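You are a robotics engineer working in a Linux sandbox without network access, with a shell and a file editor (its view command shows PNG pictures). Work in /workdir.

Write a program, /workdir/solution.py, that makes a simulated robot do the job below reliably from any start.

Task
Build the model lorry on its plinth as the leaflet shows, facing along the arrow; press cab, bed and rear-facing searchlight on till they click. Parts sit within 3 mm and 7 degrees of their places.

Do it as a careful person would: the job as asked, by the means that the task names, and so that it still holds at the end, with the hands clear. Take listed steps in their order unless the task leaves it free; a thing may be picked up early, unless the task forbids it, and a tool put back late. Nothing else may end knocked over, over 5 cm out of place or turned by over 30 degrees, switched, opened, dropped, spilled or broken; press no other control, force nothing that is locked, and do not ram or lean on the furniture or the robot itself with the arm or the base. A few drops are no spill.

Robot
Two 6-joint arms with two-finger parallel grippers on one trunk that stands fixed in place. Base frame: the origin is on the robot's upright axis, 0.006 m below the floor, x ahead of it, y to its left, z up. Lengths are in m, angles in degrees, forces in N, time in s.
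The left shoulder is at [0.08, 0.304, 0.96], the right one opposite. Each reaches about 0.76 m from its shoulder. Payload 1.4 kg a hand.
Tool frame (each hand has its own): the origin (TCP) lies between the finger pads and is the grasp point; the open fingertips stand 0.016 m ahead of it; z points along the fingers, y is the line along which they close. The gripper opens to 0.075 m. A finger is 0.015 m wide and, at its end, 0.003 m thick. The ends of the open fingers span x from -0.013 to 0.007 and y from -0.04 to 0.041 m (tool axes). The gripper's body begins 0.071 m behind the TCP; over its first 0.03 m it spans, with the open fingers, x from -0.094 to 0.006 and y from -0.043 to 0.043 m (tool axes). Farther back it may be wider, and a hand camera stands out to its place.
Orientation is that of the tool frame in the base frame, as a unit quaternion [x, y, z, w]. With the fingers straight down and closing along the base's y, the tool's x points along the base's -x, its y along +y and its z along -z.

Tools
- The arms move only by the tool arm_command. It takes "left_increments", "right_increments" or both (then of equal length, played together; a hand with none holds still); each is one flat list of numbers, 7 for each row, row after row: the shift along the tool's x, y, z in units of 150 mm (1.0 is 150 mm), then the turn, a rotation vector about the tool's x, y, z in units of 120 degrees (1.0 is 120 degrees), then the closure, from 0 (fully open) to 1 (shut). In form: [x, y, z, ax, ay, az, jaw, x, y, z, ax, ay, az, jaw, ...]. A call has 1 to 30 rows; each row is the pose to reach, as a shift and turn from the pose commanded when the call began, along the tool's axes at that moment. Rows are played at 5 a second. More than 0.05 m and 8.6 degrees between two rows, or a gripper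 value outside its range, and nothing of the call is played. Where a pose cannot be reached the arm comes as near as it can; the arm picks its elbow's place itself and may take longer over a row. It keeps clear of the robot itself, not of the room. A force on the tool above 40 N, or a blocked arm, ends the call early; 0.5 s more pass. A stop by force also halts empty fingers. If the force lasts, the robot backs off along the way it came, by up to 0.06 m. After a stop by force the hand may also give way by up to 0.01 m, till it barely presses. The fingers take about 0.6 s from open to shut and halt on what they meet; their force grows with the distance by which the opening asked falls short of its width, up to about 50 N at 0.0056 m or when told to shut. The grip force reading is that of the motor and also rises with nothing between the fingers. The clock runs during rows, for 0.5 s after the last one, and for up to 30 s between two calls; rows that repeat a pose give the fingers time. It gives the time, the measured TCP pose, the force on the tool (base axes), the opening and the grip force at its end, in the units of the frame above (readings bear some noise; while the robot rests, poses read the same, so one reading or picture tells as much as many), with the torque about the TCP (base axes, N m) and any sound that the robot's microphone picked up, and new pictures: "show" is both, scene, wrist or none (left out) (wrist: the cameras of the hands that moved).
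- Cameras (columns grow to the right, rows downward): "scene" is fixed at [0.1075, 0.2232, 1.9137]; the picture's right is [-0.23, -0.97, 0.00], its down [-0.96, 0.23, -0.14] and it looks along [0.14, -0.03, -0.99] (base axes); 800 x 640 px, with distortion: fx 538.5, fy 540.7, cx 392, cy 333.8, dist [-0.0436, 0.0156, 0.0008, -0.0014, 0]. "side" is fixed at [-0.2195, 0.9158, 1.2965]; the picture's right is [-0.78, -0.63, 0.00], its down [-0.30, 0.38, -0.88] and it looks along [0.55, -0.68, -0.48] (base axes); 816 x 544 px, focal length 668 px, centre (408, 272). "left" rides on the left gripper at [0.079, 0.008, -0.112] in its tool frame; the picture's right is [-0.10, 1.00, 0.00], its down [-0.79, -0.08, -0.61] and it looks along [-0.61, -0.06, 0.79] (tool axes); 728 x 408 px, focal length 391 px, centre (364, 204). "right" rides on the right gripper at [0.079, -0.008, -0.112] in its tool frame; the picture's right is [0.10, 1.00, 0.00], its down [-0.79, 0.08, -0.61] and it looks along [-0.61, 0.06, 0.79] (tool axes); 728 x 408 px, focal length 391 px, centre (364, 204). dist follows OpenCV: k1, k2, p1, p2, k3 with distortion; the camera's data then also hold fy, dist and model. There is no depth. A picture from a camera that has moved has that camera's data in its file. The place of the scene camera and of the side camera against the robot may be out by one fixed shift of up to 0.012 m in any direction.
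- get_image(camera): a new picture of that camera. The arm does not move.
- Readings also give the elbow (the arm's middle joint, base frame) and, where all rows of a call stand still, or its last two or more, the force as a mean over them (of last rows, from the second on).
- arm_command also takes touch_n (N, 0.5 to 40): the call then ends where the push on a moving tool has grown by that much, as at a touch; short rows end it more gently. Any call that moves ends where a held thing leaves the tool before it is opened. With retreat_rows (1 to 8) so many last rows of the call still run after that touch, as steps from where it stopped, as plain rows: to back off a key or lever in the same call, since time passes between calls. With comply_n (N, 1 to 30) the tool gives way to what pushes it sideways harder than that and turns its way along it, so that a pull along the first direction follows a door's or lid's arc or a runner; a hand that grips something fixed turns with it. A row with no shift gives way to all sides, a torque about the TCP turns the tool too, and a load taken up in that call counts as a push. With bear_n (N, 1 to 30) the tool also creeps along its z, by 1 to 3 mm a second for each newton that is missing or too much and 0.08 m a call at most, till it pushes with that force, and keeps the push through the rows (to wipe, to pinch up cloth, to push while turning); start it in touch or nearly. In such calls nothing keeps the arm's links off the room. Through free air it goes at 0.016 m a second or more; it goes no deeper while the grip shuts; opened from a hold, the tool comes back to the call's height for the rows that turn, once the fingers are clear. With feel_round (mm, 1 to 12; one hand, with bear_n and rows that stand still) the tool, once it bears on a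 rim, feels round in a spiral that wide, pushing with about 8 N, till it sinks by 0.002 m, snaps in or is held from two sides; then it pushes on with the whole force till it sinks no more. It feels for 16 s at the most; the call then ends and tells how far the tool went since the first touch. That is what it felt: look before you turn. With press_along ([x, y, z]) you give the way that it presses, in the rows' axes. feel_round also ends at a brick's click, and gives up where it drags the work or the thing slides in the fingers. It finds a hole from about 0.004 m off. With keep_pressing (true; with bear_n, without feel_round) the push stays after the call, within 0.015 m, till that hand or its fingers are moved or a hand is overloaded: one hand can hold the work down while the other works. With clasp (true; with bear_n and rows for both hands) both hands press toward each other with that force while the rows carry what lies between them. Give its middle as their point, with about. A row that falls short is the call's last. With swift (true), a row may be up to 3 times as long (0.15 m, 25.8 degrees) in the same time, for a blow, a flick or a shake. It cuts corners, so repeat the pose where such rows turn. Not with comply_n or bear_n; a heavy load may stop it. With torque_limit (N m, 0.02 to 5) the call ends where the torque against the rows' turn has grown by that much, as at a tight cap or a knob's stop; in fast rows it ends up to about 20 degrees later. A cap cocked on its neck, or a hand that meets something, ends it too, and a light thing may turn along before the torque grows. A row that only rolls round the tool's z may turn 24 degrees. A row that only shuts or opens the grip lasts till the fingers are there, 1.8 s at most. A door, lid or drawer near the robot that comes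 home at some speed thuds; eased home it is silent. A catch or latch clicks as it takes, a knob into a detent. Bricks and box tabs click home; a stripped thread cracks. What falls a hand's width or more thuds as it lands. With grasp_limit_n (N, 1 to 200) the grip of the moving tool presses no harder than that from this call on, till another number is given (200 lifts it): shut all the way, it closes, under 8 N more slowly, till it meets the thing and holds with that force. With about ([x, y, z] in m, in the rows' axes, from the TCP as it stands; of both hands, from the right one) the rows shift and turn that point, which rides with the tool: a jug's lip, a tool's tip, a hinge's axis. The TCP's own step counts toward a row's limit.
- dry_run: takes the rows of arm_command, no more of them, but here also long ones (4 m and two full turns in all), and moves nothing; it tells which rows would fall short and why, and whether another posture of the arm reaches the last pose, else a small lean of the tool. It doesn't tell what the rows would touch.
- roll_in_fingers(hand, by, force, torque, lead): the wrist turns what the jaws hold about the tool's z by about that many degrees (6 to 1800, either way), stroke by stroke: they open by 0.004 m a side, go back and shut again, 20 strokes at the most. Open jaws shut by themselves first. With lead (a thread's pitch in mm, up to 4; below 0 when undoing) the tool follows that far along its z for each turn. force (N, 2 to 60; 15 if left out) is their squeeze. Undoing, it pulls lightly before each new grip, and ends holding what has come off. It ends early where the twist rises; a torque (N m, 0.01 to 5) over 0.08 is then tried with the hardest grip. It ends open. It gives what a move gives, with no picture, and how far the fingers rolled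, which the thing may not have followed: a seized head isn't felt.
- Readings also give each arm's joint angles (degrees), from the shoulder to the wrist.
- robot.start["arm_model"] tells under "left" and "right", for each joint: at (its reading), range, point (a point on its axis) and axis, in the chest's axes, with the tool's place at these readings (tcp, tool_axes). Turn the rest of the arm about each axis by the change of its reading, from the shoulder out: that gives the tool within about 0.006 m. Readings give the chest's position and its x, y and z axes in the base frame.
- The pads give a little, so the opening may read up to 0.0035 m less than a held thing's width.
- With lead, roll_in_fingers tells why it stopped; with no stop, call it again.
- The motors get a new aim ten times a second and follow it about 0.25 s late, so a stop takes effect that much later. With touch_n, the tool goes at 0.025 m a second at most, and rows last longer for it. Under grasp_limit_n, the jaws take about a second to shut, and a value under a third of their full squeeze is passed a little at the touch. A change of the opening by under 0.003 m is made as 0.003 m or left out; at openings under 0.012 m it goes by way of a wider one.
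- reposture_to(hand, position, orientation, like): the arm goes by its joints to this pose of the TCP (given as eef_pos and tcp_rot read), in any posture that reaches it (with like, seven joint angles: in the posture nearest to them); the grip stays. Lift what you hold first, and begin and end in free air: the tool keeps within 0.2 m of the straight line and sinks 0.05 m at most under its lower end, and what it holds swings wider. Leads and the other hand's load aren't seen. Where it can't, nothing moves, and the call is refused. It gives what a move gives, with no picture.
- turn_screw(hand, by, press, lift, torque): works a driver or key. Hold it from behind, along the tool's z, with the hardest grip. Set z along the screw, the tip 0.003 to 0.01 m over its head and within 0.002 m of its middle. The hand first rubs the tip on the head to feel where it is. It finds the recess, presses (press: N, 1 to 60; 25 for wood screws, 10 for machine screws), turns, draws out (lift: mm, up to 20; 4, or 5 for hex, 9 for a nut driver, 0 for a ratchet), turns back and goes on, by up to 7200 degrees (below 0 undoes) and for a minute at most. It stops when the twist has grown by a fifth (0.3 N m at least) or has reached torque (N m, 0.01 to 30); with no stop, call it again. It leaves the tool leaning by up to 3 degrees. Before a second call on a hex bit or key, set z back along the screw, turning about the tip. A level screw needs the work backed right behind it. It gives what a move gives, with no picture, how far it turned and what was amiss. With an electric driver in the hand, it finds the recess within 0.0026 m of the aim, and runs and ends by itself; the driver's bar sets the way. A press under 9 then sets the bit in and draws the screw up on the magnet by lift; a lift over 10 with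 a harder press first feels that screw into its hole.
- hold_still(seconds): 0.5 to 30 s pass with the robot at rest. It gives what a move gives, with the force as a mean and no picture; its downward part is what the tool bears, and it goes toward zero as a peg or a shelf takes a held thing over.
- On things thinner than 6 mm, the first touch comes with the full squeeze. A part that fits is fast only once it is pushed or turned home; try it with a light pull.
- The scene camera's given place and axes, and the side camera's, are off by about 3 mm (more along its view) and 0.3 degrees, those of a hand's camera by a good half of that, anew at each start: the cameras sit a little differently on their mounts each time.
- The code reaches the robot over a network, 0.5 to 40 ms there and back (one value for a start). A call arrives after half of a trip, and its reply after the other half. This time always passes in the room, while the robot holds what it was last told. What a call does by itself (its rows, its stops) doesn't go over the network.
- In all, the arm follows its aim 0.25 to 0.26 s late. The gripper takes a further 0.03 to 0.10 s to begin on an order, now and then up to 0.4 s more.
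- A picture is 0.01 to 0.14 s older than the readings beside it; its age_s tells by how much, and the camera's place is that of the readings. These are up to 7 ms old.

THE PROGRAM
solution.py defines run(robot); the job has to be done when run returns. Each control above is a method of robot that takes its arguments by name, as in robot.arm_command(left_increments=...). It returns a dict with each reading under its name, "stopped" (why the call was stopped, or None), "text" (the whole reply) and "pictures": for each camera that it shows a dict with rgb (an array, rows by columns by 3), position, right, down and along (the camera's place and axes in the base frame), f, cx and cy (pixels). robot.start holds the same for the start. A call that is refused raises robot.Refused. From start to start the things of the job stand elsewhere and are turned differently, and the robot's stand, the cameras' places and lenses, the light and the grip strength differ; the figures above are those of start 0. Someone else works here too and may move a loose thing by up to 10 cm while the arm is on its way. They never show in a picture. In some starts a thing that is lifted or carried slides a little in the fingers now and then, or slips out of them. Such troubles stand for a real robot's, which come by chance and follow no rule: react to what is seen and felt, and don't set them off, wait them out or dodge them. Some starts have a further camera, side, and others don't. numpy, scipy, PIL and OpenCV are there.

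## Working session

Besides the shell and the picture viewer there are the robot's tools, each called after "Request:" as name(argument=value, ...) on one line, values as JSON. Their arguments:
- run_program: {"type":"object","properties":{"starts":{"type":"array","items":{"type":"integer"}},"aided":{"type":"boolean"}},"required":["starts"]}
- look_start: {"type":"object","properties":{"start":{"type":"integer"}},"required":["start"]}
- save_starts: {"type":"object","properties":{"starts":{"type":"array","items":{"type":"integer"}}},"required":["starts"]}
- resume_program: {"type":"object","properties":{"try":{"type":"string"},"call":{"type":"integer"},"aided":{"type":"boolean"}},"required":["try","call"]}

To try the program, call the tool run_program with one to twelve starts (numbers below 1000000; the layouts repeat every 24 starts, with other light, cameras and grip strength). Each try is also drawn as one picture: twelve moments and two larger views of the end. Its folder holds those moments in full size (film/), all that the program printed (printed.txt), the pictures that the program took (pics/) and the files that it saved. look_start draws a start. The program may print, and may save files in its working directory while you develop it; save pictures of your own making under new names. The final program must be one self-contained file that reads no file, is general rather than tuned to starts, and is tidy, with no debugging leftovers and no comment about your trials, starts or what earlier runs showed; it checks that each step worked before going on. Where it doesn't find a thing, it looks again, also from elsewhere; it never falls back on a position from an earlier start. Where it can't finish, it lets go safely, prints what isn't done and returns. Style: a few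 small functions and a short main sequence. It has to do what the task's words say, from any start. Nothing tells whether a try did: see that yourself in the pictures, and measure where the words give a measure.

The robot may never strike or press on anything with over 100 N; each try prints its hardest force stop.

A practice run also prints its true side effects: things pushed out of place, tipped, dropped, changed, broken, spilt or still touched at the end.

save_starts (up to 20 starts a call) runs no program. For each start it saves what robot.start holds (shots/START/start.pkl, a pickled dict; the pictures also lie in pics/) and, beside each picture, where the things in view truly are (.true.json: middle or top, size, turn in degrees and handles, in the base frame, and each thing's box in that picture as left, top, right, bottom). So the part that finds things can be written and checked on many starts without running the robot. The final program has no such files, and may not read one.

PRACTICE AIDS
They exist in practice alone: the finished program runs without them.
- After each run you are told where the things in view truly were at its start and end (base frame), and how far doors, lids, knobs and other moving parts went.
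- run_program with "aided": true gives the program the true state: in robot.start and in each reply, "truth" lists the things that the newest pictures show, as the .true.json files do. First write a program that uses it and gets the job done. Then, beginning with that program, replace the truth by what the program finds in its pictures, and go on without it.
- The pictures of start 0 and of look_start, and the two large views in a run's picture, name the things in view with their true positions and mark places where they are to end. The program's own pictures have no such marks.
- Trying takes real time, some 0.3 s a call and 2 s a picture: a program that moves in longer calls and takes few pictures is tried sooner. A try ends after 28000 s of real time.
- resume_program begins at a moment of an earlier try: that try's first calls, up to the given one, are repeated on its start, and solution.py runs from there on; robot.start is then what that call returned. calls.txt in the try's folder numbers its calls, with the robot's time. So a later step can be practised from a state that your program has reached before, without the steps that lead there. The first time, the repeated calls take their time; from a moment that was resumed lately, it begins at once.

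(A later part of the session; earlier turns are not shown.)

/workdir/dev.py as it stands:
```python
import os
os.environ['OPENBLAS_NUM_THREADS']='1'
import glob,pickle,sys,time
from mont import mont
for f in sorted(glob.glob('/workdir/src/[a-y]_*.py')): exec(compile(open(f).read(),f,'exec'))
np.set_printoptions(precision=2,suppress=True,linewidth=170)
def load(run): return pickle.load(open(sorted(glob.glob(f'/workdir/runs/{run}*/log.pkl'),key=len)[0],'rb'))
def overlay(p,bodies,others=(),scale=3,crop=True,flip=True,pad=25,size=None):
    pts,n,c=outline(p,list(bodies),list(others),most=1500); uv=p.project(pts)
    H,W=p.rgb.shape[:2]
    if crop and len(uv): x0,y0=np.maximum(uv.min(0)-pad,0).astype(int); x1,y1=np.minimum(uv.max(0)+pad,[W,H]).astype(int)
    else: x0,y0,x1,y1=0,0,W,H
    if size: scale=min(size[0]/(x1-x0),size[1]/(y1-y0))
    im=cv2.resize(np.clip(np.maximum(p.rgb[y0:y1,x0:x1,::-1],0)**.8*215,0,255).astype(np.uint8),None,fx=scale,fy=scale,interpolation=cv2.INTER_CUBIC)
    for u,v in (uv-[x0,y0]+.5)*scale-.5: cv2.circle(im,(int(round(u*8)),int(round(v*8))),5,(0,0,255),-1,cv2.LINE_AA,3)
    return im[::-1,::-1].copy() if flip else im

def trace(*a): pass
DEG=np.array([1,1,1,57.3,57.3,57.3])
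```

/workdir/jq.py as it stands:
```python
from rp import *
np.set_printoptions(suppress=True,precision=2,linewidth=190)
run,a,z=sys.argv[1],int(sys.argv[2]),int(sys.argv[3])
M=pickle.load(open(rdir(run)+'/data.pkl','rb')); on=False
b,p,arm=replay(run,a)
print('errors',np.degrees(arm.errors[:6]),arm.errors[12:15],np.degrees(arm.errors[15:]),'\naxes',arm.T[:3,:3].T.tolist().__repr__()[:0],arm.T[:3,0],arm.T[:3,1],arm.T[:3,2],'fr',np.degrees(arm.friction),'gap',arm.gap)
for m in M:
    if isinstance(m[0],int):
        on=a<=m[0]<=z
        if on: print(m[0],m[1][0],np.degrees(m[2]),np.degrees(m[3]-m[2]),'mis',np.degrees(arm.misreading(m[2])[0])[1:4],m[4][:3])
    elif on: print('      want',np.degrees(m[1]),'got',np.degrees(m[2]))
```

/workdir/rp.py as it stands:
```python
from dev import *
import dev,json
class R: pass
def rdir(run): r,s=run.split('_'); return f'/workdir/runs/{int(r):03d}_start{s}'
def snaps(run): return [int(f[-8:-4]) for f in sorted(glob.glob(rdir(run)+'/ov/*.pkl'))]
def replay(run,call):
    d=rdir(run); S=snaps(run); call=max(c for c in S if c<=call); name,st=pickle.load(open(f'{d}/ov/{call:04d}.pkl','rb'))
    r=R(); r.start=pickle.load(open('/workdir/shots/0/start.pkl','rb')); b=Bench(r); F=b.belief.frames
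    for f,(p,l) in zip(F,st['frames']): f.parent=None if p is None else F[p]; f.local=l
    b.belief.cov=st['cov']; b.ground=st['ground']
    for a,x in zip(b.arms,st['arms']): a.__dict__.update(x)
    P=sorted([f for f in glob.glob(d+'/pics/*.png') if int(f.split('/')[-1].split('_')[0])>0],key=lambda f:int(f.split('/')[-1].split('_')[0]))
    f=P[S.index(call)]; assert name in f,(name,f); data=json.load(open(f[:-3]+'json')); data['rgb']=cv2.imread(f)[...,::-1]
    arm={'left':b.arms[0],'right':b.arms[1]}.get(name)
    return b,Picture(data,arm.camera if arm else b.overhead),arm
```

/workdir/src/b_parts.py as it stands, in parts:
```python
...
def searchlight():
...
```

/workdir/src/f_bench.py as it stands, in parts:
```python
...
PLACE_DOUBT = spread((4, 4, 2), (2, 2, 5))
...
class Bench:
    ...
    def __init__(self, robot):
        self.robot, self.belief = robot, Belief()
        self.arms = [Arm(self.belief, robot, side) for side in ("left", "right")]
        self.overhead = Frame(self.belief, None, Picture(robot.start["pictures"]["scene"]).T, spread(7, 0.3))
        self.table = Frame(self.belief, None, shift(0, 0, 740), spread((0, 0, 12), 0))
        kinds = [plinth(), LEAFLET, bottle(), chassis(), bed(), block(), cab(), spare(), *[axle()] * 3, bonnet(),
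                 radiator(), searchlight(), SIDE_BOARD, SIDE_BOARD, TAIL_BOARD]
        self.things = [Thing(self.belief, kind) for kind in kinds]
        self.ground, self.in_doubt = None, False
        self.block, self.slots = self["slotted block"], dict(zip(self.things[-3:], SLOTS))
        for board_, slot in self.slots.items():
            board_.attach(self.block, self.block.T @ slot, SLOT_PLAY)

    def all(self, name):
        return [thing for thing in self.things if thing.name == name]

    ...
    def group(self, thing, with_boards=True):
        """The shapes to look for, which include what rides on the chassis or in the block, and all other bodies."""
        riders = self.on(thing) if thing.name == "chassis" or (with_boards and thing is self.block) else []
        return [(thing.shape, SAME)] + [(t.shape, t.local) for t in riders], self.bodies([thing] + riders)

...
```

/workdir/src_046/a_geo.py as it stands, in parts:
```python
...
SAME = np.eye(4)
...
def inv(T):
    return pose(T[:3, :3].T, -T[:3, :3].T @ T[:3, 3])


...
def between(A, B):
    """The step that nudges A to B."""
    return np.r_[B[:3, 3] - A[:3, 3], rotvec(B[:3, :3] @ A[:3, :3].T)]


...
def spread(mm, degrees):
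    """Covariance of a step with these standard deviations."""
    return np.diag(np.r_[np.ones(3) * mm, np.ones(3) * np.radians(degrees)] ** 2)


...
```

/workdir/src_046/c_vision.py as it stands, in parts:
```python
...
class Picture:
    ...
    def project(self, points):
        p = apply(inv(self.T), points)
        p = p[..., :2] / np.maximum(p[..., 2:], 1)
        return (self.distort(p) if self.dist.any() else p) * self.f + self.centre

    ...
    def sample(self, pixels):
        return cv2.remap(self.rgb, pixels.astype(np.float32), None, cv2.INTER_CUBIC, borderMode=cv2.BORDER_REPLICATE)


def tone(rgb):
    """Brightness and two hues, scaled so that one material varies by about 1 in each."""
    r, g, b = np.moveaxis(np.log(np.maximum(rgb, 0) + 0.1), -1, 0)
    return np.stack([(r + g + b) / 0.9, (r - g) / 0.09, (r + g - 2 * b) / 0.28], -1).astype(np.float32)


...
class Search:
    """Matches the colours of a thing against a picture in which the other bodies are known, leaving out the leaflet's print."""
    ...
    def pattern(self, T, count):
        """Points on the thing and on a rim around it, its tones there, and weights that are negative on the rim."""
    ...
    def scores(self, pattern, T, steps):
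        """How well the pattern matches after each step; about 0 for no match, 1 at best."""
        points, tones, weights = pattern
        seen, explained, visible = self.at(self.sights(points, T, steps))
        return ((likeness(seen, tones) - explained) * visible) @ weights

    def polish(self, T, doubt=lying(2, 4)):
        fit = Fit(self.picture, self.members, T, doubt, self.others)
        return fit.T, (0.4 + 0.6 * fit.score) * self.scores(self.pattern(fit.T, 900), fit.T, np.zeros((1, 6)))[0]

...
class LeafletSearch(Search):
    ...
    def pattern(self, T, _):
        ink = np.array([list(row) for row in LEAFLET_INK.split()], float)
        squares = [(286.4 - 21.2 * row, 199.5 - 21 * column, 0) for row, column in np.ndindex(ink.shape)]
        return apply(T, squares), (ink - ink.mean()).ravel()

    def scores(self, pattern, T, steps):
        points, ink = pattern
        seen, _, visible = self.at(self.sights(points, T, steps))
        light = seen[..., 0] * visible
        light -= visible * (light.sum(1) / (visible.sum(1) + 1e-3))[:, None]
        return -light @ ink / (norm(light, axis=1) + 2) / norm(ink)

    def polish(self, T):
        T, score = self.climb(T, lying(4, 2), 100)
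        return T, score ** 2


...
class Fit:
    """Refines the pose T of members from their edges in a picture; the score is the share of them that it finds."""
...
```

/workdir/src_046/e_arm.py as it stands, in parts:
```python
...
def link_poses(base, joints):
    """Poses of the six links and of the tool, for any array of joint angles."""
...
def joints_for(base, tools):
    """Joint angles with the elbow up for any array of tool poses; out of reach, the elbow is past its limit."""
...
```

```bash
cd /workdir && python3 jq.py 49_4008 490 496 | cut -c1-150 | tail -12; python3 - <<'EOF' | cut -c1-200
from rp import *
M=pickle.load(open(rdir('49_4008')+'/data.pkl','rb'))
for lo in range(0,1000,60):
    s=[m for m in M if isinstance(m[0],int) and m[1]=='left' and lo<=m[0]<lo+60]
    if s: print(lo,len(s),'aim-read',np.degrees(np.mean([m[3]-m[2] for m in s],0)),'bias',np.degrees(s[-1][5]),'fr',np.degrees(s[-1][6]))
EOF
grep -n "AFRESH\|!!" runs/049_start4008/log.txt | cut -c1-200
```

```text
errors [-1.24  0.1   0.56  2.35 -1.13 -0.13] [11.59 -0.37  0.78] [-0.13 -0.16  0.77] 
axes  [ 0.62  0.78 -0.12] [ 0.78 -0.62 -0.01] [-0.08 -0.09 -0.99] fr [0.5  1.6  1.03 0.58 0.95 0.76] gap 36.6
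491 l [-48.23  44.29  87.21  44.4    7.69  79.72] [ 0.81 -0.03  0.06 -0.33 -0.47  0.56] mis [ 1.66 -2.51  4.1 ] [-2.1  2.9 -0.3]
492 l [-48.09  44.29  87.82  43.33   7.67  79.89] [ 0.91 -0.3   0.35 -0.46 -0.43  0.54] mis [ 1.64 -2.5   4.1 ] [-1.7  1.1 -0.9]
      want [ 1.09  0.    1.08 -1.44 -0.43  0.77] got [ 0.14  0.    0.61 -1.06 -0.02  0.17]
493 l [-48.14  44.3   88.21  42.92   7.56  79.93] [ 0.97 -0.3  -0.04 -0.05 -0.34  0.5 ] mis [ 1.63 -2.48  4.1 ] [ 0.9 -0.1  0. ]
      want [ 0.95  0.    0.47 -0.38 -0.41  0.61] got [-0.05  0.    0.39 -0.41 -0.1   0.04]
494 l [-47.94  44.29  88.22  42.91   7.67  79.78] [ 0.9  -0.28 -0.13 -0.08 -0.13  0.3 ] mis [ 1.64 -2.49  4.1 ] [-0.8  1.5 -0.5]
      want [1.13 0.   0.   0.   0.   0.22] got [ 0.2  -0.01  0.   -0.01  0.1  -0.15]
495 l [-47.95  44.28  88.21  42.91   7.66  79.71] [ 0.9  -0.29 -0.12 -0.09 -0.02  0.35] mis [ 1.64 -2.49  4.1 ] [ 1.1 -0.1 -0.9]
      want [0.93 0.   0.   0.   0.   0.35] got [-0.01 -0.01 -0.    0.   -0.01 -0.07]
0 27 aim-read [-0.02 -0.02 -0.12 -0.19  0.05  0.07] bias [ 0.   -0.16 -0.09  0.   -0.06  0.  ] fr [0.42 1.02 0.72 0.76 0.93 0.8 ]
60 27 aim-read [ 0.01 -0.19 -0.21  0.06  0.07 -0.03] bias [ 0.   -0.3  -0.18  0.05  0.1   0.01] fr [0.42 1.6  0.85 0.74 0.96 0.73]
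120 34 aim-read [ 0.05 -0.18  0.04 -0.11  0.09  0.06] bias [ 0.02 -0.05 -0.09 -0.09  0.03 -0.02] fr [0.44 0.76 1.   0.75 0.94 0.67]
180 26 aim-read [ 0.02 -0.07  0.   -0.11  0.07  0.03] bias [ 0.03 -0.06 -0.09  0.03  0.03  0.01] fr [0.44 0.76 1.   0.74 0.92 0.68]
240 24 aim-read [ 0.07 -0.05 -0.01 -0.17  0.02 -0.03] bias [ 0.04 -0.23 -0.07  0.09  0.07 -0.  ] fr [0.45 1.38 0.91 0.77 0.96 0.68]
300 34 aim-read [ 0.01 -0.23 -0.04 -0.   -0.08  0.08] bias [-0.03 -0.26 -0.09  0.06 -0.18 -0.07] fr [0.5  1.47 0.85 0.73 1.08 0.76]
360 12 aim-read [ 0.14 -0.1  -0.15 -0.14  0.15 -0.11] bias [-0.03 -0.09 -0.14 -0.1   0.01 -0.07] fr [0.5  0.78 1.07 0.6  0.92 0.76]
420 2 aim-read [ 0.5   0.04 -0.59  0.27  0.17  0.36] bias [-0.03 -0.09 -0.14 -0.1   0.02 -0.07] fr [0.5  0.78 1.07 0.6  0.92 0.76]
480 40 aim-read [ 0.75 -0.3  -0.11 -0.15 -0.26  0.35] bias [-0.03 -0.26 -0.13 -0.09 -0.08 -0.07] fr [0.5  1.48 1.03 0.59 1.02 0.76]
540 42 aim-read [ 0.7   0.12  0.   -0.21 -0.18  0.33] bias [-0.03 -0.26 -0.13 -0.09  0.04 -0.07] fr [0.5  1.47 1.03 0.59 0.94 0.76]
600 44 aim-read [ 0.71  0.12  0.01 -0.24 -0.19  0.25] bias [-0.03 -0.26 -0.13 -0.09  0.04 -0.07] fr [0.5  1.48 1.03 0.59 0.94 0.76]
660 40 aim-read [ 0.68  0.1   0.03 -0.28 -0.29  0.33] bias [-0.03 -0.26 -0.13 -0.09  0.04 -0.07] fr [0.5  1.48 1.03 0.59 0.94 0.76]
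720 45 aim-read [ 0.55  0.02 -0.31 -0.11 -0.15  0.23] bias [ 0.08 -0.18 -0.31  0.03 -0.    0.01] fr [0.57 1.16 1.18 0.68 0.93 0.72]
780 43 aim-read [ 0.56 -0.3  -0.48  0.03 -0.41  0.2 ] bias [ 0.24 -0.46 -0.43  0.03 -0.5   0.27] fr [0.59 1.59 1.12 0.57 1.26 0.68]
840 45 aim-read [ 0.39  0.06 -0.23 -0.27 -0.03  0.11] bias [ 0.23 -0.38 -0.4   0.08 -0.34  0.18] fr [0.59 1.14 0.92 0.73 1.28 0.77]
900 29 aim-read [ 0.53 -0.08 -0.38 -0.11 -0.42  0.28] bias [ 0.24 -0.27 -0.46 -0.06 -0.52  0.3 ] fr [0.59 0.8  1.2  0.72 1.21 0.84]
960 5 aim-read [ 0.54 -0.32 -0.26 -0.87  0.14  0.27] bias [ 0.24 -0.27 -0.46 -0.05 -0.52  0.3 ] fr [0.59 0.81 1.2  0.72 1.21 0.84]
388: 382  658   !! stopped in row 8 (right hand): the held thing left the tool; the commanded pose is now the measured one
476: 468  812   !! heard: snap
983: 869 1389   !! heard: snap
1348:1191 2039   !! heard: snap
```

View /tmp/v.png

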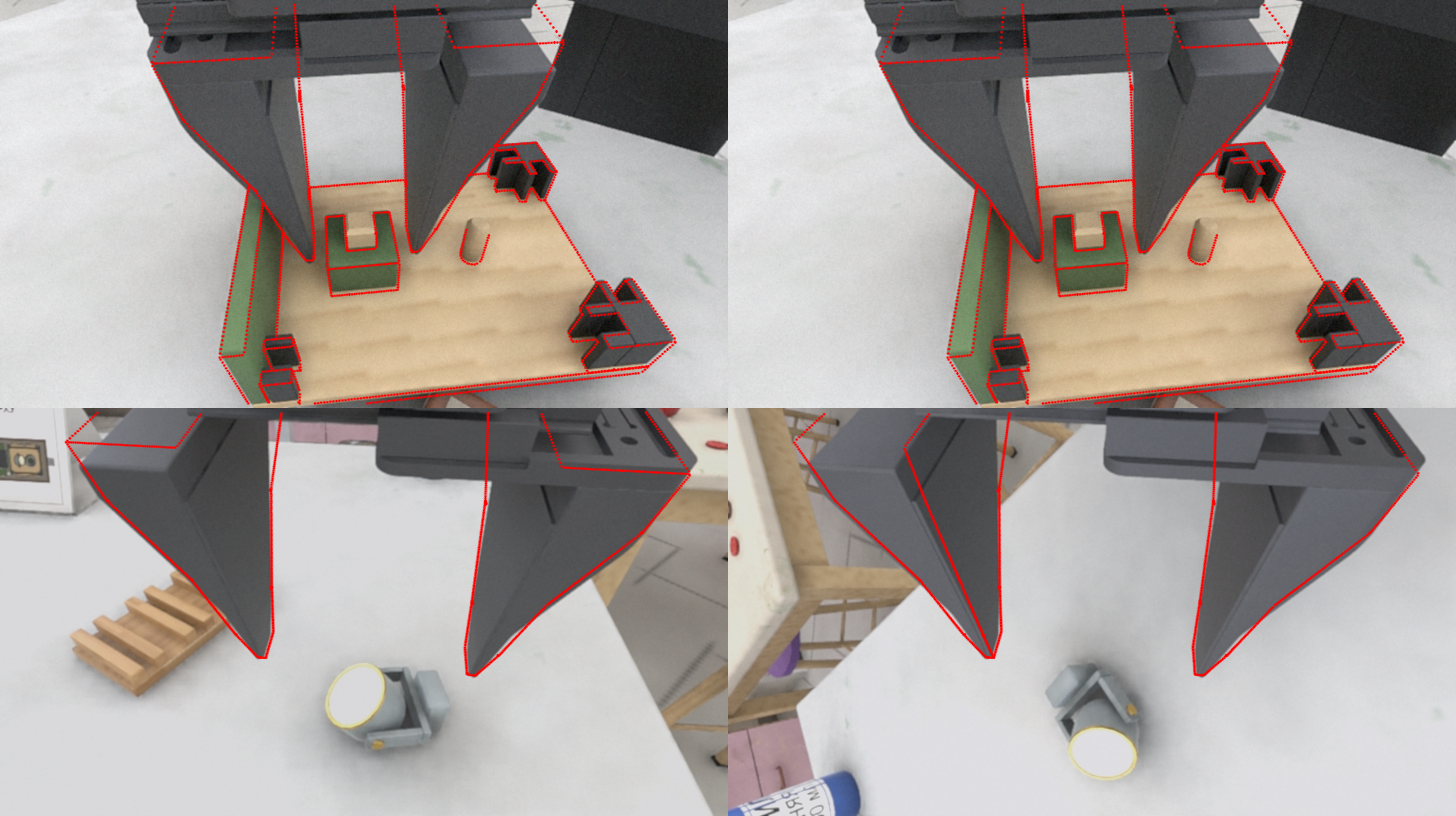

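```bash
cd /workdir && cat > /tmp/x.py <<'EOF'
from rp import *
import re
for f in sorted(glob.glob('/workdir/runs/04*/log.txt')):
    stops=[(int(l.split()[0]),re.search(r'\((\w+) hand',l)[1]) for l in open(f) if '!! stopped' in l and 'hand)' in l]
    if not stops or not os.path.exists(f[:-7]+'data.pkl'): continue
    c,side=stops[0]; end=stops[1][0] if len(stops)>1 else 9999
    M=[m for m in pickle.load(open(f[:-7]+'data.pkl','rb')) if isinstance(m[0],int) and m[1]!=side]
    a=[m for m in M if m[0]<c]; z=[m for m in M if c<m[0]<end]
    if len(a)<8 or len(z)<30: continue
    base=np.array([60,300 if side=='right' else -300,960.]); P=lambda q:link_poses(base,q)[-1]
    E=P(a[-1][2])@inv(P(a[-1][3]))
    pred=np.mean([m[3]-joints_for(base,E@P(m[3])) for m in z],0)
    print(f.split('/')[3][:14],len(z),'seen',np.degrees(np.mean([m[3]-m[2] for m in z],0)),'if reset',np.degrees(pred))
EOF
python3 - < /tmp/x.py | cut -c1-160
cat > /tmp/y.py <<'EOF'
from rp import *
for c in (1111,1114,1151,1154):
    b,p,arm=replay('49_4008',c); t=b['searchlight']
    b2,_,_=replay('49_4008',1158); T=b2['searchlight'].T
    s=Search(p,*b.group(t)); fit=Fit(p,s.members,T,PLACE_DOUBT,s.others)
    print(c,round(fit.score,2),round(fit.count),s.polish(fit.T)[1].round(2),s.scores(s.pattern(fit.T,900),fit.T,np.zeros((1,6))),np.percentile(p.rgb,[99,99.9]))
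    pts,tones,w=s.pattern(fit.T,900); seen=p.sample(p.project(pts)[None])[0]
    for u in np.unique(tones[w>0].round(2),axis=0):
        k=(tones.round(2)==u).all(1)&(w>0); print('   ',u,k.sum(),np.median(seen[k],0),np.median(tone(seen[k]),0))
    print('   rim',np.median(seen[w<0],0))
EOF
python3 - < /tmp/y.py | cut -c1-160
```

```text
040_start51 146 seen [ 0.28 -0.42  1.22 -0.97 -0.08  0.22] if reset [ 0.37 -0.8   2.04 -1.37 -0.07  0.26]
044_start3007 341 seen [-0.1  -0.06  0.32 -0.33  0.02 -0.25] if reset [-0.07 -0.17  0.43 -0.3  -0.07 -0.28]
045_start3010 154 seen [-0.26 -0.01  0.4  -0.41  0.42 -0.28] if reset [-0.28  0.19  0.47 -0.38  0.35 -0.36]
047_start4003 102 seen [ 0.09  0.02 -0.3  -0.14 -0.01  0.01] if reset [ 0.07  0.01 -0.14 -0.04  0.1  -0.05]
047_start4008 203 seen [ 0.12 -0.21  0.59 -0.31 -0.09  0.  ] if reset [ 0.19 -0.4   0.53 -0.21 -0.15  0.07]
049_start4008 383 seen [ 0.58 -0.04 -0.22 -0.18 -0.21  0.25] if reset [ 0.73 -0.03 -0.17 -0.04 -0.43  0.44]
1111 0.27 409 0.17 [0.3] [1.03 1.03]
    [-2.34 -0.51 -0.16] 2 [0.7  0.69 0.67] [-0.8   0.11  0.28]
    [-2.3   2.34  4.53] 1 [0.75 0.67 0.44] [-1.16  1.2   2.86]
    [-2.16 -0.51 -0.16] 1 [0.43 0.44 0.44] [-2.08 -0.18 -0.04]
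    [-2.14 -0.51 -0.17] 9 [0.55 0.57 0.56] [-1.37 -0.28  0.01]
    [-2.09  2.37  4.6 ] 1 [0.62 0.56 0.44] [-1.51  0.97  1.84]
    [-1.92 -0.52 -0.17] 9 [0.51 0.53 0.53] [-1.57 -0.43 -0.14]
    [-1.91  2.39  4.67] 2 [0.71 0.64 0.5 ] [-1.16  1.05  1.91]
    [-1.86 -0.52 -0.17] 3 [0.59 0.61 0.6 ] [-1.2  -0.25  0.01]
    [-1.81 -0.52 -0.17] 86 [0.56 0.57 0.55] [-1.41 -0.44 -0.17]
    [-1.77 -0.53 -0.17] 2 [0.46 0.49 0.49] [-1.83 -0.5  -0.2 ]
    [-1.71 -0.53 -0.17] 14 [0.47 0.5  0.51] [-1.76 -0.52 -0.24]
    [-1.68 -0.53 -0.17] 1 [0.49 0.53 0.55] [-1.58 -0.63 -0.4 ]
    [-1.65 -0.53 -0.17] 48 [0.35 0.37 0.39] [-2.51 -0.55 -0.3 ]
    [-1.6   2.43  4.77] 2 [0.69 0.62 0.44] [-1.33  1.05  2.4 ]
    [-1.51 -0.53 -0.17] 20 [0.53 0.57 0.57] [-1.4  -0.5  -0.23]
    [-1.49 -0.53 -0.17] 4 [0.7  0.73 0.74] [-0.64 -0.46 -0.23]
    [-1.36 -0.54 -0.17] 27 [0.59 0.63 0.63] [-1.1  -0.54 -0.27]
    [-1.35 -0.54 -0.17] 4 [0.51 0.55 0.58] [-1.46 -0.74 -0.5 ]
    [-1.28  2.47  4.87] 55 [1.01 1.   0.69] [-0.02  0.15  2.21]
    [-1.25 -0.54 -0.17] 18 [0.61 0.65 0.63] [-1.03 -0.54 -0.23]
    [-1.2  -0.54 -0.17] 17 [0.61 0.63 0.64] [-1.07 -0.44 -0.2 ]
    [-1.11 -0.55 -0.18] 2 [0.73 0.77 0.78] [-0.51 -0.52 -0.2 ]
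    [-1.   -0.55 -0.18] 7 [0.71 0.74 0.73] [-0.63 -0.41 -0.14]
    [-0.92 -0.55 -0.18] 1 [0.75 0.79 0.8 ] [-0.43 -0.48 -0.27]
    [-0.84 -0.55 -0.18] 3 [0.66 0.7  0.72] [-0.78 -0.56 -0.42]
    [-0.82 -0.55 -0.18] 1 [0.75 0.78 0.79] [-0.47 -0.41 -0.2 ]
    [-0.79 -0.55 -0.18] 2 [0.72 0.75 0.75] [-0.57 -0.31 -0.14]
    [-0.76 -0.55 -0.18] 3 [0.73 0.76 0.76] [-0.55 -0.39 -0.15]
    [-0.75 -0.55 -0.18] 1 [0.74 0.78 0.8 ] [-0.45 -0.46 -0.3 ]
    [-0.73 -0.56 -0.18] 113 [0.66 0.69 0.7 ] [-0.82 -0.45 -0.23]
    [-0.27  0.17  0.96] 1 [1.02 1.01 0.89] [0.24 0.03 0.82]
    [0.41 0.18 0.98] 193 [1.02 1.01 1.03] [ 0.37  0.04 -0.07]
   rim [0.82 0.83 0.8 ]
1114 0.32 378 0.19 [0.32] [1.06 1.06]
    [-2.5   2.31  4.44] 1 [0.68 0.62 0.43] [-1.34  1.01  2.41]
    [-2.33 -0.51 -0.16] 4 [0.57 0.59 0.57] [-1.27 -0.34 -0.1 ]
    [-2.29  2.34  4.53] 2 [0.67 0.6  0.4 ] [-1.46  1.09  2.72]
    [-2.13 -0.51 -0.17] 10 [0.49 0.51 0.52] [-1.66 -0.37 -0.16]
    [-2.09  2.37  4.6 ] 2 [0.56 0.51 0.36] [-1.88  0.74  2.27]
    [-1.92 -0.52 -0.17] 8 [0.47 0.5  0.5 ] [-1.76 -0.44 -0.18]
    [-1.91 -0.52 -0.17] 1 [0.5 0.5 0.5] [-1.7  -0.06  0.02]
    [-1.9   2.39  4.67] 1 [0.52 0.47 0.36] [-2.03  0.89  1.86]
    [-1.85 -0.52 -0.17] 3 [0.5 0.5 0.5] [-1.7  -0.14 -0.07]
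    [-1.81 -0.53 -0.17] 100 [0.49 0.51 0.51] [-1.71 -0.45 -0.22]
    [-1.76 -0.53 -0.17] 1 [0.43 0.46 0.48] [-1.96 -0.64 -0.38]
    [-1.75  2.41  4.72] 1 [0.63 0.56 0.41] [-1.57  1.03  2.26]
    [-1.71 -0.53 -0.17] 1 [0.37 0.4  0.41] [-2.37 -0.69 -0.47]
    [-1.7  -0.53 -0.17] 14 [0.44 0.46 0.47] [-1.94 -0.51 -0.26]
    [-1.68 -0.53 -0.17] 1 [0.38 0.42 0.43] [-2.24 -0.76 -0.47]
    [-1.66 -0.53 -0.17] 2 [0.67 0.68 0.69] [-0.88 -0.18 -0.13]
    [-1.65 -0.53 -0.17] 37 [0.35 0.36 0.37] [-2.56 -0.43 -0.29]
    [-1.6   2.43  4.77] 1 [0.71 0.65 0.54] [-1.06  0.79  1.44]
    [-1.51 -0.53 -0.17] 23 [0.47 0.49 0.5 ] [-1.78 -0.49 -0.24]
    [-1.49 -0.54 -0.17] 1 [0.61 0.65 0.66] [-1.   -0.57 -0.3 ]
    [-1.36 -0.54 -0.17] 1 [0.51 0.54 0.57] [-1.49 -0.62 -0.49]
    [-1.35 -0.54 -0.17] 29 [0.54 0.57 0.58] [-1.38 -0.5  -0.27]
    [-1.28  2.47  4.87] 47 [1.04 1.01 0.73] [0.03 0.33 2.16]
    [-1.25 -0.54 -0.17] 20 [0.57 0.6  0.61] [-1.22 -0.45 -0.24]
    [-1.2  -0.54 -0.17] 6 [0.68 0.7  0.71] [-0.75 -0.29 -0.19]
    [-1.19 -0.54 -0.17] 12 [0.61 0.64 0.64] [-1.06 -0.41 -0.18]
    [-1.1  -0.55 -0.18] 3 [0.66 0.7  0.72] [-0.76 -0.53 -0.35]
    [-1.   -0.55 -0.18] 3 [0.63 0.66 0.7 ] [-0.9  -0.43 -0.44]
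    [-0.92 -0.55 -0.18] 1 [0.68 0.71 0.74] [-0.71 -0.51 -0.37]
    [-0.85 -0.55 -0.18] 2 [0.69 0.72 0.75] [-0.66 -0.49 -0.4 ]
    [-0.79 -0.55 -0.18] 3 [0.72 0.75 0.76] [-0.58 -0.3  -0.19]
    [-0.76 -0.55 -0.18] 7 [0.74 0.78 0.79] [-0.46 -0.43 -0.27]
    [-0.73 -0.56 -0.18] 7 [0.71 0.75 0.78] [-0.56 -0.51 -0.4 ]
    [-0.72 -0.56 -0.18] 114 [0.68 0.7  0.71] [-0.76 -0.42 -0.27]
    [-0.47  0.17  0.95] 1 [1.05 1.04 0.96] [0.37 0.06 0.53]
    [0.41 0.18 0.98] 188 [1.05 1.04 1.06] [ 0.47  0.06 -0.11]
   rim [0.85 0.85 0.84]
1151 0.56 442 0.15 [0.2] [1.01 1.01]
    [-2.34 -0.51 -0.16] 4 [0.69 0.7  0.7 ] [-0.76 -0.18 -0.02]
    [-2.3   2.34  4.52] 1 [0.71 0.63 0.43] [-1.29  1.25  2.64]
    [-2.14 -0.51 -0.17] 5 [0.64 0.65 0.6 ] [-0.99 -0.29 -0.04]
    [-2.1   2.37  4.6 ] 1 [0.67 0.59 0.44] [-1.4   1.25  2.18]
    [-1.98 -0.52 -0.17] 1 [0.18 0.2  0.19] [-4.11 -0.51 -0.07]
    [-1.92 -0.52 -0.17] 6 [0.5  0.51 0.47] [-1.7  -0.4  -0.07]
    [-1.86 -0.52 -0.17] 1 [0.68 0.68 0.67] [-0.84  0.01  0.03]
    [-1.82 -0.52 -0.17] 32 [0.57 0.57 0.56] [-1.37 -0.31 -0.01]
    [-1.71 -0.53 -0.17] 8 [0.47 0.49 0.47] [-1.8  -0.33 -0.13]
    [-1.68 -0.53 -0.17] 1 [0.34 0.37 0.38] [-2.57 -0.71 -0.42]
    [-1.66  2.42  4.75] 1 [0.73 0.65 0.53] [-1.03  1.09  1.64]
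    [-1.65 -0.53 -0.17] 2 [0.44 0.47 0.48] [-1.94 -0.61 -0.32]
    [-1.64 -0.53 -0.17] 82 [0.33 0.35 0.35] [-2.7  -0.66 -0.36]
    [-1.52 -0.53 -0.17] 7 [0.53 0.55 0.55] [-1.47 -0.31 -0.06]
    [-1.37 -0.54 -0.17] 6 [0.62 0.62 0.61] [-1.12 -0.27 -0.01]
    [-1.34 -0.54 -0.17] 7 [0.5  0.55 0.57] [-1.49 -0.72 -0.49]
    [-1.27  2.47  4.87] 85 [0.82 0.71 0.45] [-1.01  1.41  3.05]
    [-1.26 -0.54 -0.17] 4 [0.68 0.68 0.65] [-0.88 -0.14  0.09]
    [-1.24 -0.54 -0.17] 1 [0.55 0.58 0.6 ] [-1.31 -0.61 -0.36]
    [-1.11 -0.55 -0.18] 2 [0.69 0.71 0.72] [-0.72 -0.37 -0.19]
    [-1.   -0.55 -0.18] 2 [0.57 0.61 0.63] [-1.19 -0.67 -0.41]
    [-0.92 -0.55 -0.18] 2 [0.62 0.66 0.67] [-0.95 -0.6  -0.3 ]
    [-0.84 -0.55 -0.18] 4 [0.59 0.64 0.66] [-1.07 -0.76 -0.45]
    [-0.79 -0.55 -0.18] 3 [0.79 0.81 0.81] [-0.34 -0.3  -0.12]
    [-0.76 -0.55 -0.18] 5 [0.72 0.74 0.75] [-0.6  -0.41 -0.22]
    [-0.73 -0.56 -0.18] 102 [0.67 0.69 0.7 ] [-0.81 -0.49 -0.21]
    [-0.72 -0.56 -0.18] 6 [0.65 0.69 0.7 ] [-0.81 -0.6  -0.31]
    [0.42 0.18 0.98] 277 [1.   1.   1.01] [ 0.33  0.01 -0.05]
   rim [0.8  0.81 0.79]
1154 0.61 337 0.29 [0.37] [1. 1.]
    [-3.92  0.    0.15] 10 [0.3  0.32 0.31] [-2.97 -0.35 -0.09]
    [-2.85  0.    0.17] 1 [0.48 0.51 0.5 ] [-1.72 -0.48  0.01]
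    [-1.98 -0.52 -0.17] 59 [0.5  0.52 0.52] [-1.63 -0.37 -0.05]
    [-1.95 -0.52 -0.17] 1 [0.67 0.7  0.69] [-0.8  -0.45 -0.08]
    [-1.91 -0.52 -0.17] 1 [0.72 0.75 0.74] [-0.6  -0.34  0.01]
    [-1.91  2.39  4.67] 1 [0.66 0.58 0.43] [-1.43  1.31  2.13]
    [-1.9   2.39  4.67] 2 [0.62 0.57 0.43] [-1.53  0.94  1.98]
    [-1.85 -0.52 -0.17] 2 [0.66 0.69 0.68] [-0.85 -0.32 -0.02]
    [-1.81 -0.52 -0.17] 14 [0.4  0.43 0.43] [-2.16 -0.5  -0.12]
    [-1.76  2.41  4.72] 1 [0.65 0.57 0.42] [-1.48  1.33  2.18]
    [-1.7  -0.53 -0.17] 4 [0.54 0.57 0.57] [-1.42 -0.47 -0.13]
    [-1.65  2.42  4.75] 4 [0.8  0.7  0.48] [-0.95  1.57  3.09]
    [-1.64 -0.53 -0.17] 6 [0.66 0.7  0.69] [-0.81 -0.47 -0.06]
    [-1.6   2.43  4.77] 3 [0.72 0.6  0.46] [-1.36  1.59  3.12]
    [-1.52 -0.53 -0.17] 10 [0.49 0.51 0.51] [-1.69 -0.42 -0.07]
    [-1.51 -0.53 -0.17] 18 [0.57 0.61 0.61] [-1.2  -0.57 -0.18]
    [-1.49 -0.53 -0.17] 1 [0.69 0.72 0.72] [-0.7  -0.5  -0.18]
    [-1.36 -0.54 -0.17] 54 [0.55 0.58 0.57] [-1.33 -0.51 -0.11]
    [-1.28  2.47  4.87] 29 [0.87 0.8  0.68] [-0.39  0.73  1.45]
    [-1.25 -0.54 -0.17] 64 [0.59 0.62 0.61] [-1.15 -0.54 -0.13]
    [-1.22 -0.54 -0.17] 2 [0.68 0.7  0.7 ] [-0.78 -0.4  -0.08]
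    [-1.19 -0.54 -0.17] 76 [0.58 0.62 0.61] [-1.17 -0.52 -0.15]
    [-1.11 -0.55 -0.18] 6 [0.72 0.76 0.76] [-0.56 -0.5  -0.18]
    [-1.   -0.55 -0.18] 5 [0.73 0.76 0.75] [-0.56 -0.47 -0.1 ]
    [-0.93 -0.55 -0.18] 1 [0.73 0.77 0.76] [-0.53 -0.45 -0.08]
    [-0.82 -0.55 -0.18] 1 [0.74 0.77 0.75] [-0.53 -0.32 -0.01]
    [-0.79 -0.55 -0.18] 9 [0.75 0.79 0.79] [-0.45 -0.45 -0.11]
    [-0.76 -0.55 -0.18] 4 [0.75 0.79 0.79] [-0.44 -0.54 -0.19]
    [-0.73 -0.56 -0.18] 11 [0.78 0.82 0.83] [-0.31 -0.52 -0.25]
    [-0.72 -0.56 -0.18] 163 [0.73 0.76 0.76] [-0.53 -0.47 -0.16]
    [0.01 0.18 0.97] 1 [1.01 0.96 0.83] [0.09 0.52 1.13]
    [0.06 0.18 0.97] 1 [0.97 0.9  0.76] [-0.1   0.71  1.34]
    [0.41 0.18 0.98] 89 [1. 1. 1.] [0.32 0.   0.  ]
   rim [0.78 0.78 0.77]
```

```bash
cd /workdir && grep -h "!!" runs/04*/log.txt | grep -v "heard\|held thing" | cut -c1-330 | head -3; grep -c AFRESH runs/04*/log.txt | grep -v ":0"; cat > /tmp/y.py <<'EOF'
from rp import *
import re
cases=[]
for f in sorted(glob.glob('/workdir/runs/04[679]*/log.txt')):
    run=f.split('/')[3].lstrip('0').replace('_start','_')
    cs=sorted({int(l.split()[0]) for l in open(f) if re.search(r'see [lr] searchlight',l)})
    for c in cs[:2]+cs[-5:-3]:
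        S=snaps(run); nxt=[s for s in S if s>c]
        if not nxt: continue
        b,p,arm=replay(run,c); t=b['searchlight']; t2=replay(run,nxt[0])[0]['searchlight']
        T=t.T if c in cs[-5:] else t2.T
        cases.append((p,T,b.group(t)[1]))
print(len(cases))
base=None
for brass,cream in (((.9,.7,.35),(1.15,1.13,.98)),((.98,.82,.48),(1.15,1.13,.98)),((.98,.86,.54),(1.15,1.13,.98)),((1.05,.93,.6),(1.15,1.13,.98)),((.98,.86,.54),(1.15,1.14,1.06)),((1.05,.93,.6),(1.15,1.14,1.06))):
    dev.BRASS,dev.CREAM=brass,cream; k=searchlight(); o=[];Ts=[]
    for p,T,others in cases:
        fit=Fit(p,[(k.shape,SAME)],T,spread(1.5,1.5),others); o.append((fit.score,fit.count)); Ts.append(fit.T)
    o=np.array(o); base=base or Ts; d=np.array([between(a,z)*DEG for a,z in zip(base,Ts)])
    print(brass,cream,np.percentile(o[:,0],[0,5,25,50,90]),o[:,1].mean().round(),np.median(d,0),np.median(np.abs(d),0))
EOF
timeout 550 python3 - < /tmp/y.py | cut -c1-200
```

```text
 882 2588   !! dry left hand would fall short: row 1 (row 1: the arm can't take that pose from this posture; short by 0.007 m and 1.0 degrees; another posture of the arm reaches the last pose)
 882 2588   !! dry left hand would fall short: row 1, 2 (row 1: the arm can't take that pose from this posture; short by 0.004 m and 0.0 degrees; no clear posture reaches the last pose from here; it does with the tool t
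 882 2589   !! dry left hand would fall short: row 1, 2 (row 1: the arm can't take that pose from this posture; short by 0.004 m and 0.0 degrees; no clear posture reaches the last pose from here; it does with the tool t
113
(0.9, 0.7, 0.35) (1.15, 1.13, 0.98) [0.   0.42 0.55 0.62 0.71] 468.0 [0. 0. 0. 0. 0. 0.] [0. 0. 0. 0. 0. 0.]
(0.98, 0.82, 0.48) (1.15, 1.13, 0.98) [0.   0.43 0.53 0.61 0.75] 466.0 [ 0.   -0.   -0.    0.01 -0.01  0.  ] [0.01 0.04 0.05 0.06 0.04 0.03]
(0.98, 0.86, 0.54) (1.15, 1.13, 0.98) [0.   0.4  0.51 0.6  0.72] 466.0 [-0.   -0.    0.02  0.02 -0.01  0.  ] [0.02 0.05 0.08 0.11 0.05 0.03]
(1.05, 0.93, 0.6) (1.15, 1.13, 0.98) [0.   0.37 0.5  0.57 0.71] 455.0 [-0.   -0.    0.03  0.   -0.01  0.  ] [0.02 0.05 0.08 0.12 0.05 0.04]
(0.98, 0.86, 0.54) (1.15, 1.14, 1.06) [0.   0.4  0.5  0.59 0.72] 466.0 [ 0.   -0.01  0.02  0.01 -0.01  0.  ] [0.02 0.05 0.07 0.1  0.06 0.04]
(1.05, 0.93, 0.6) (1.15, 1.14, 1.06) [0.   0.37 0.49 0.58 0.72] 466.0 [ 0.   -0.    0.02  0.   -0.01  0.  ] [0.02 0.06 0.07 0.12 0.06 0.03]
```

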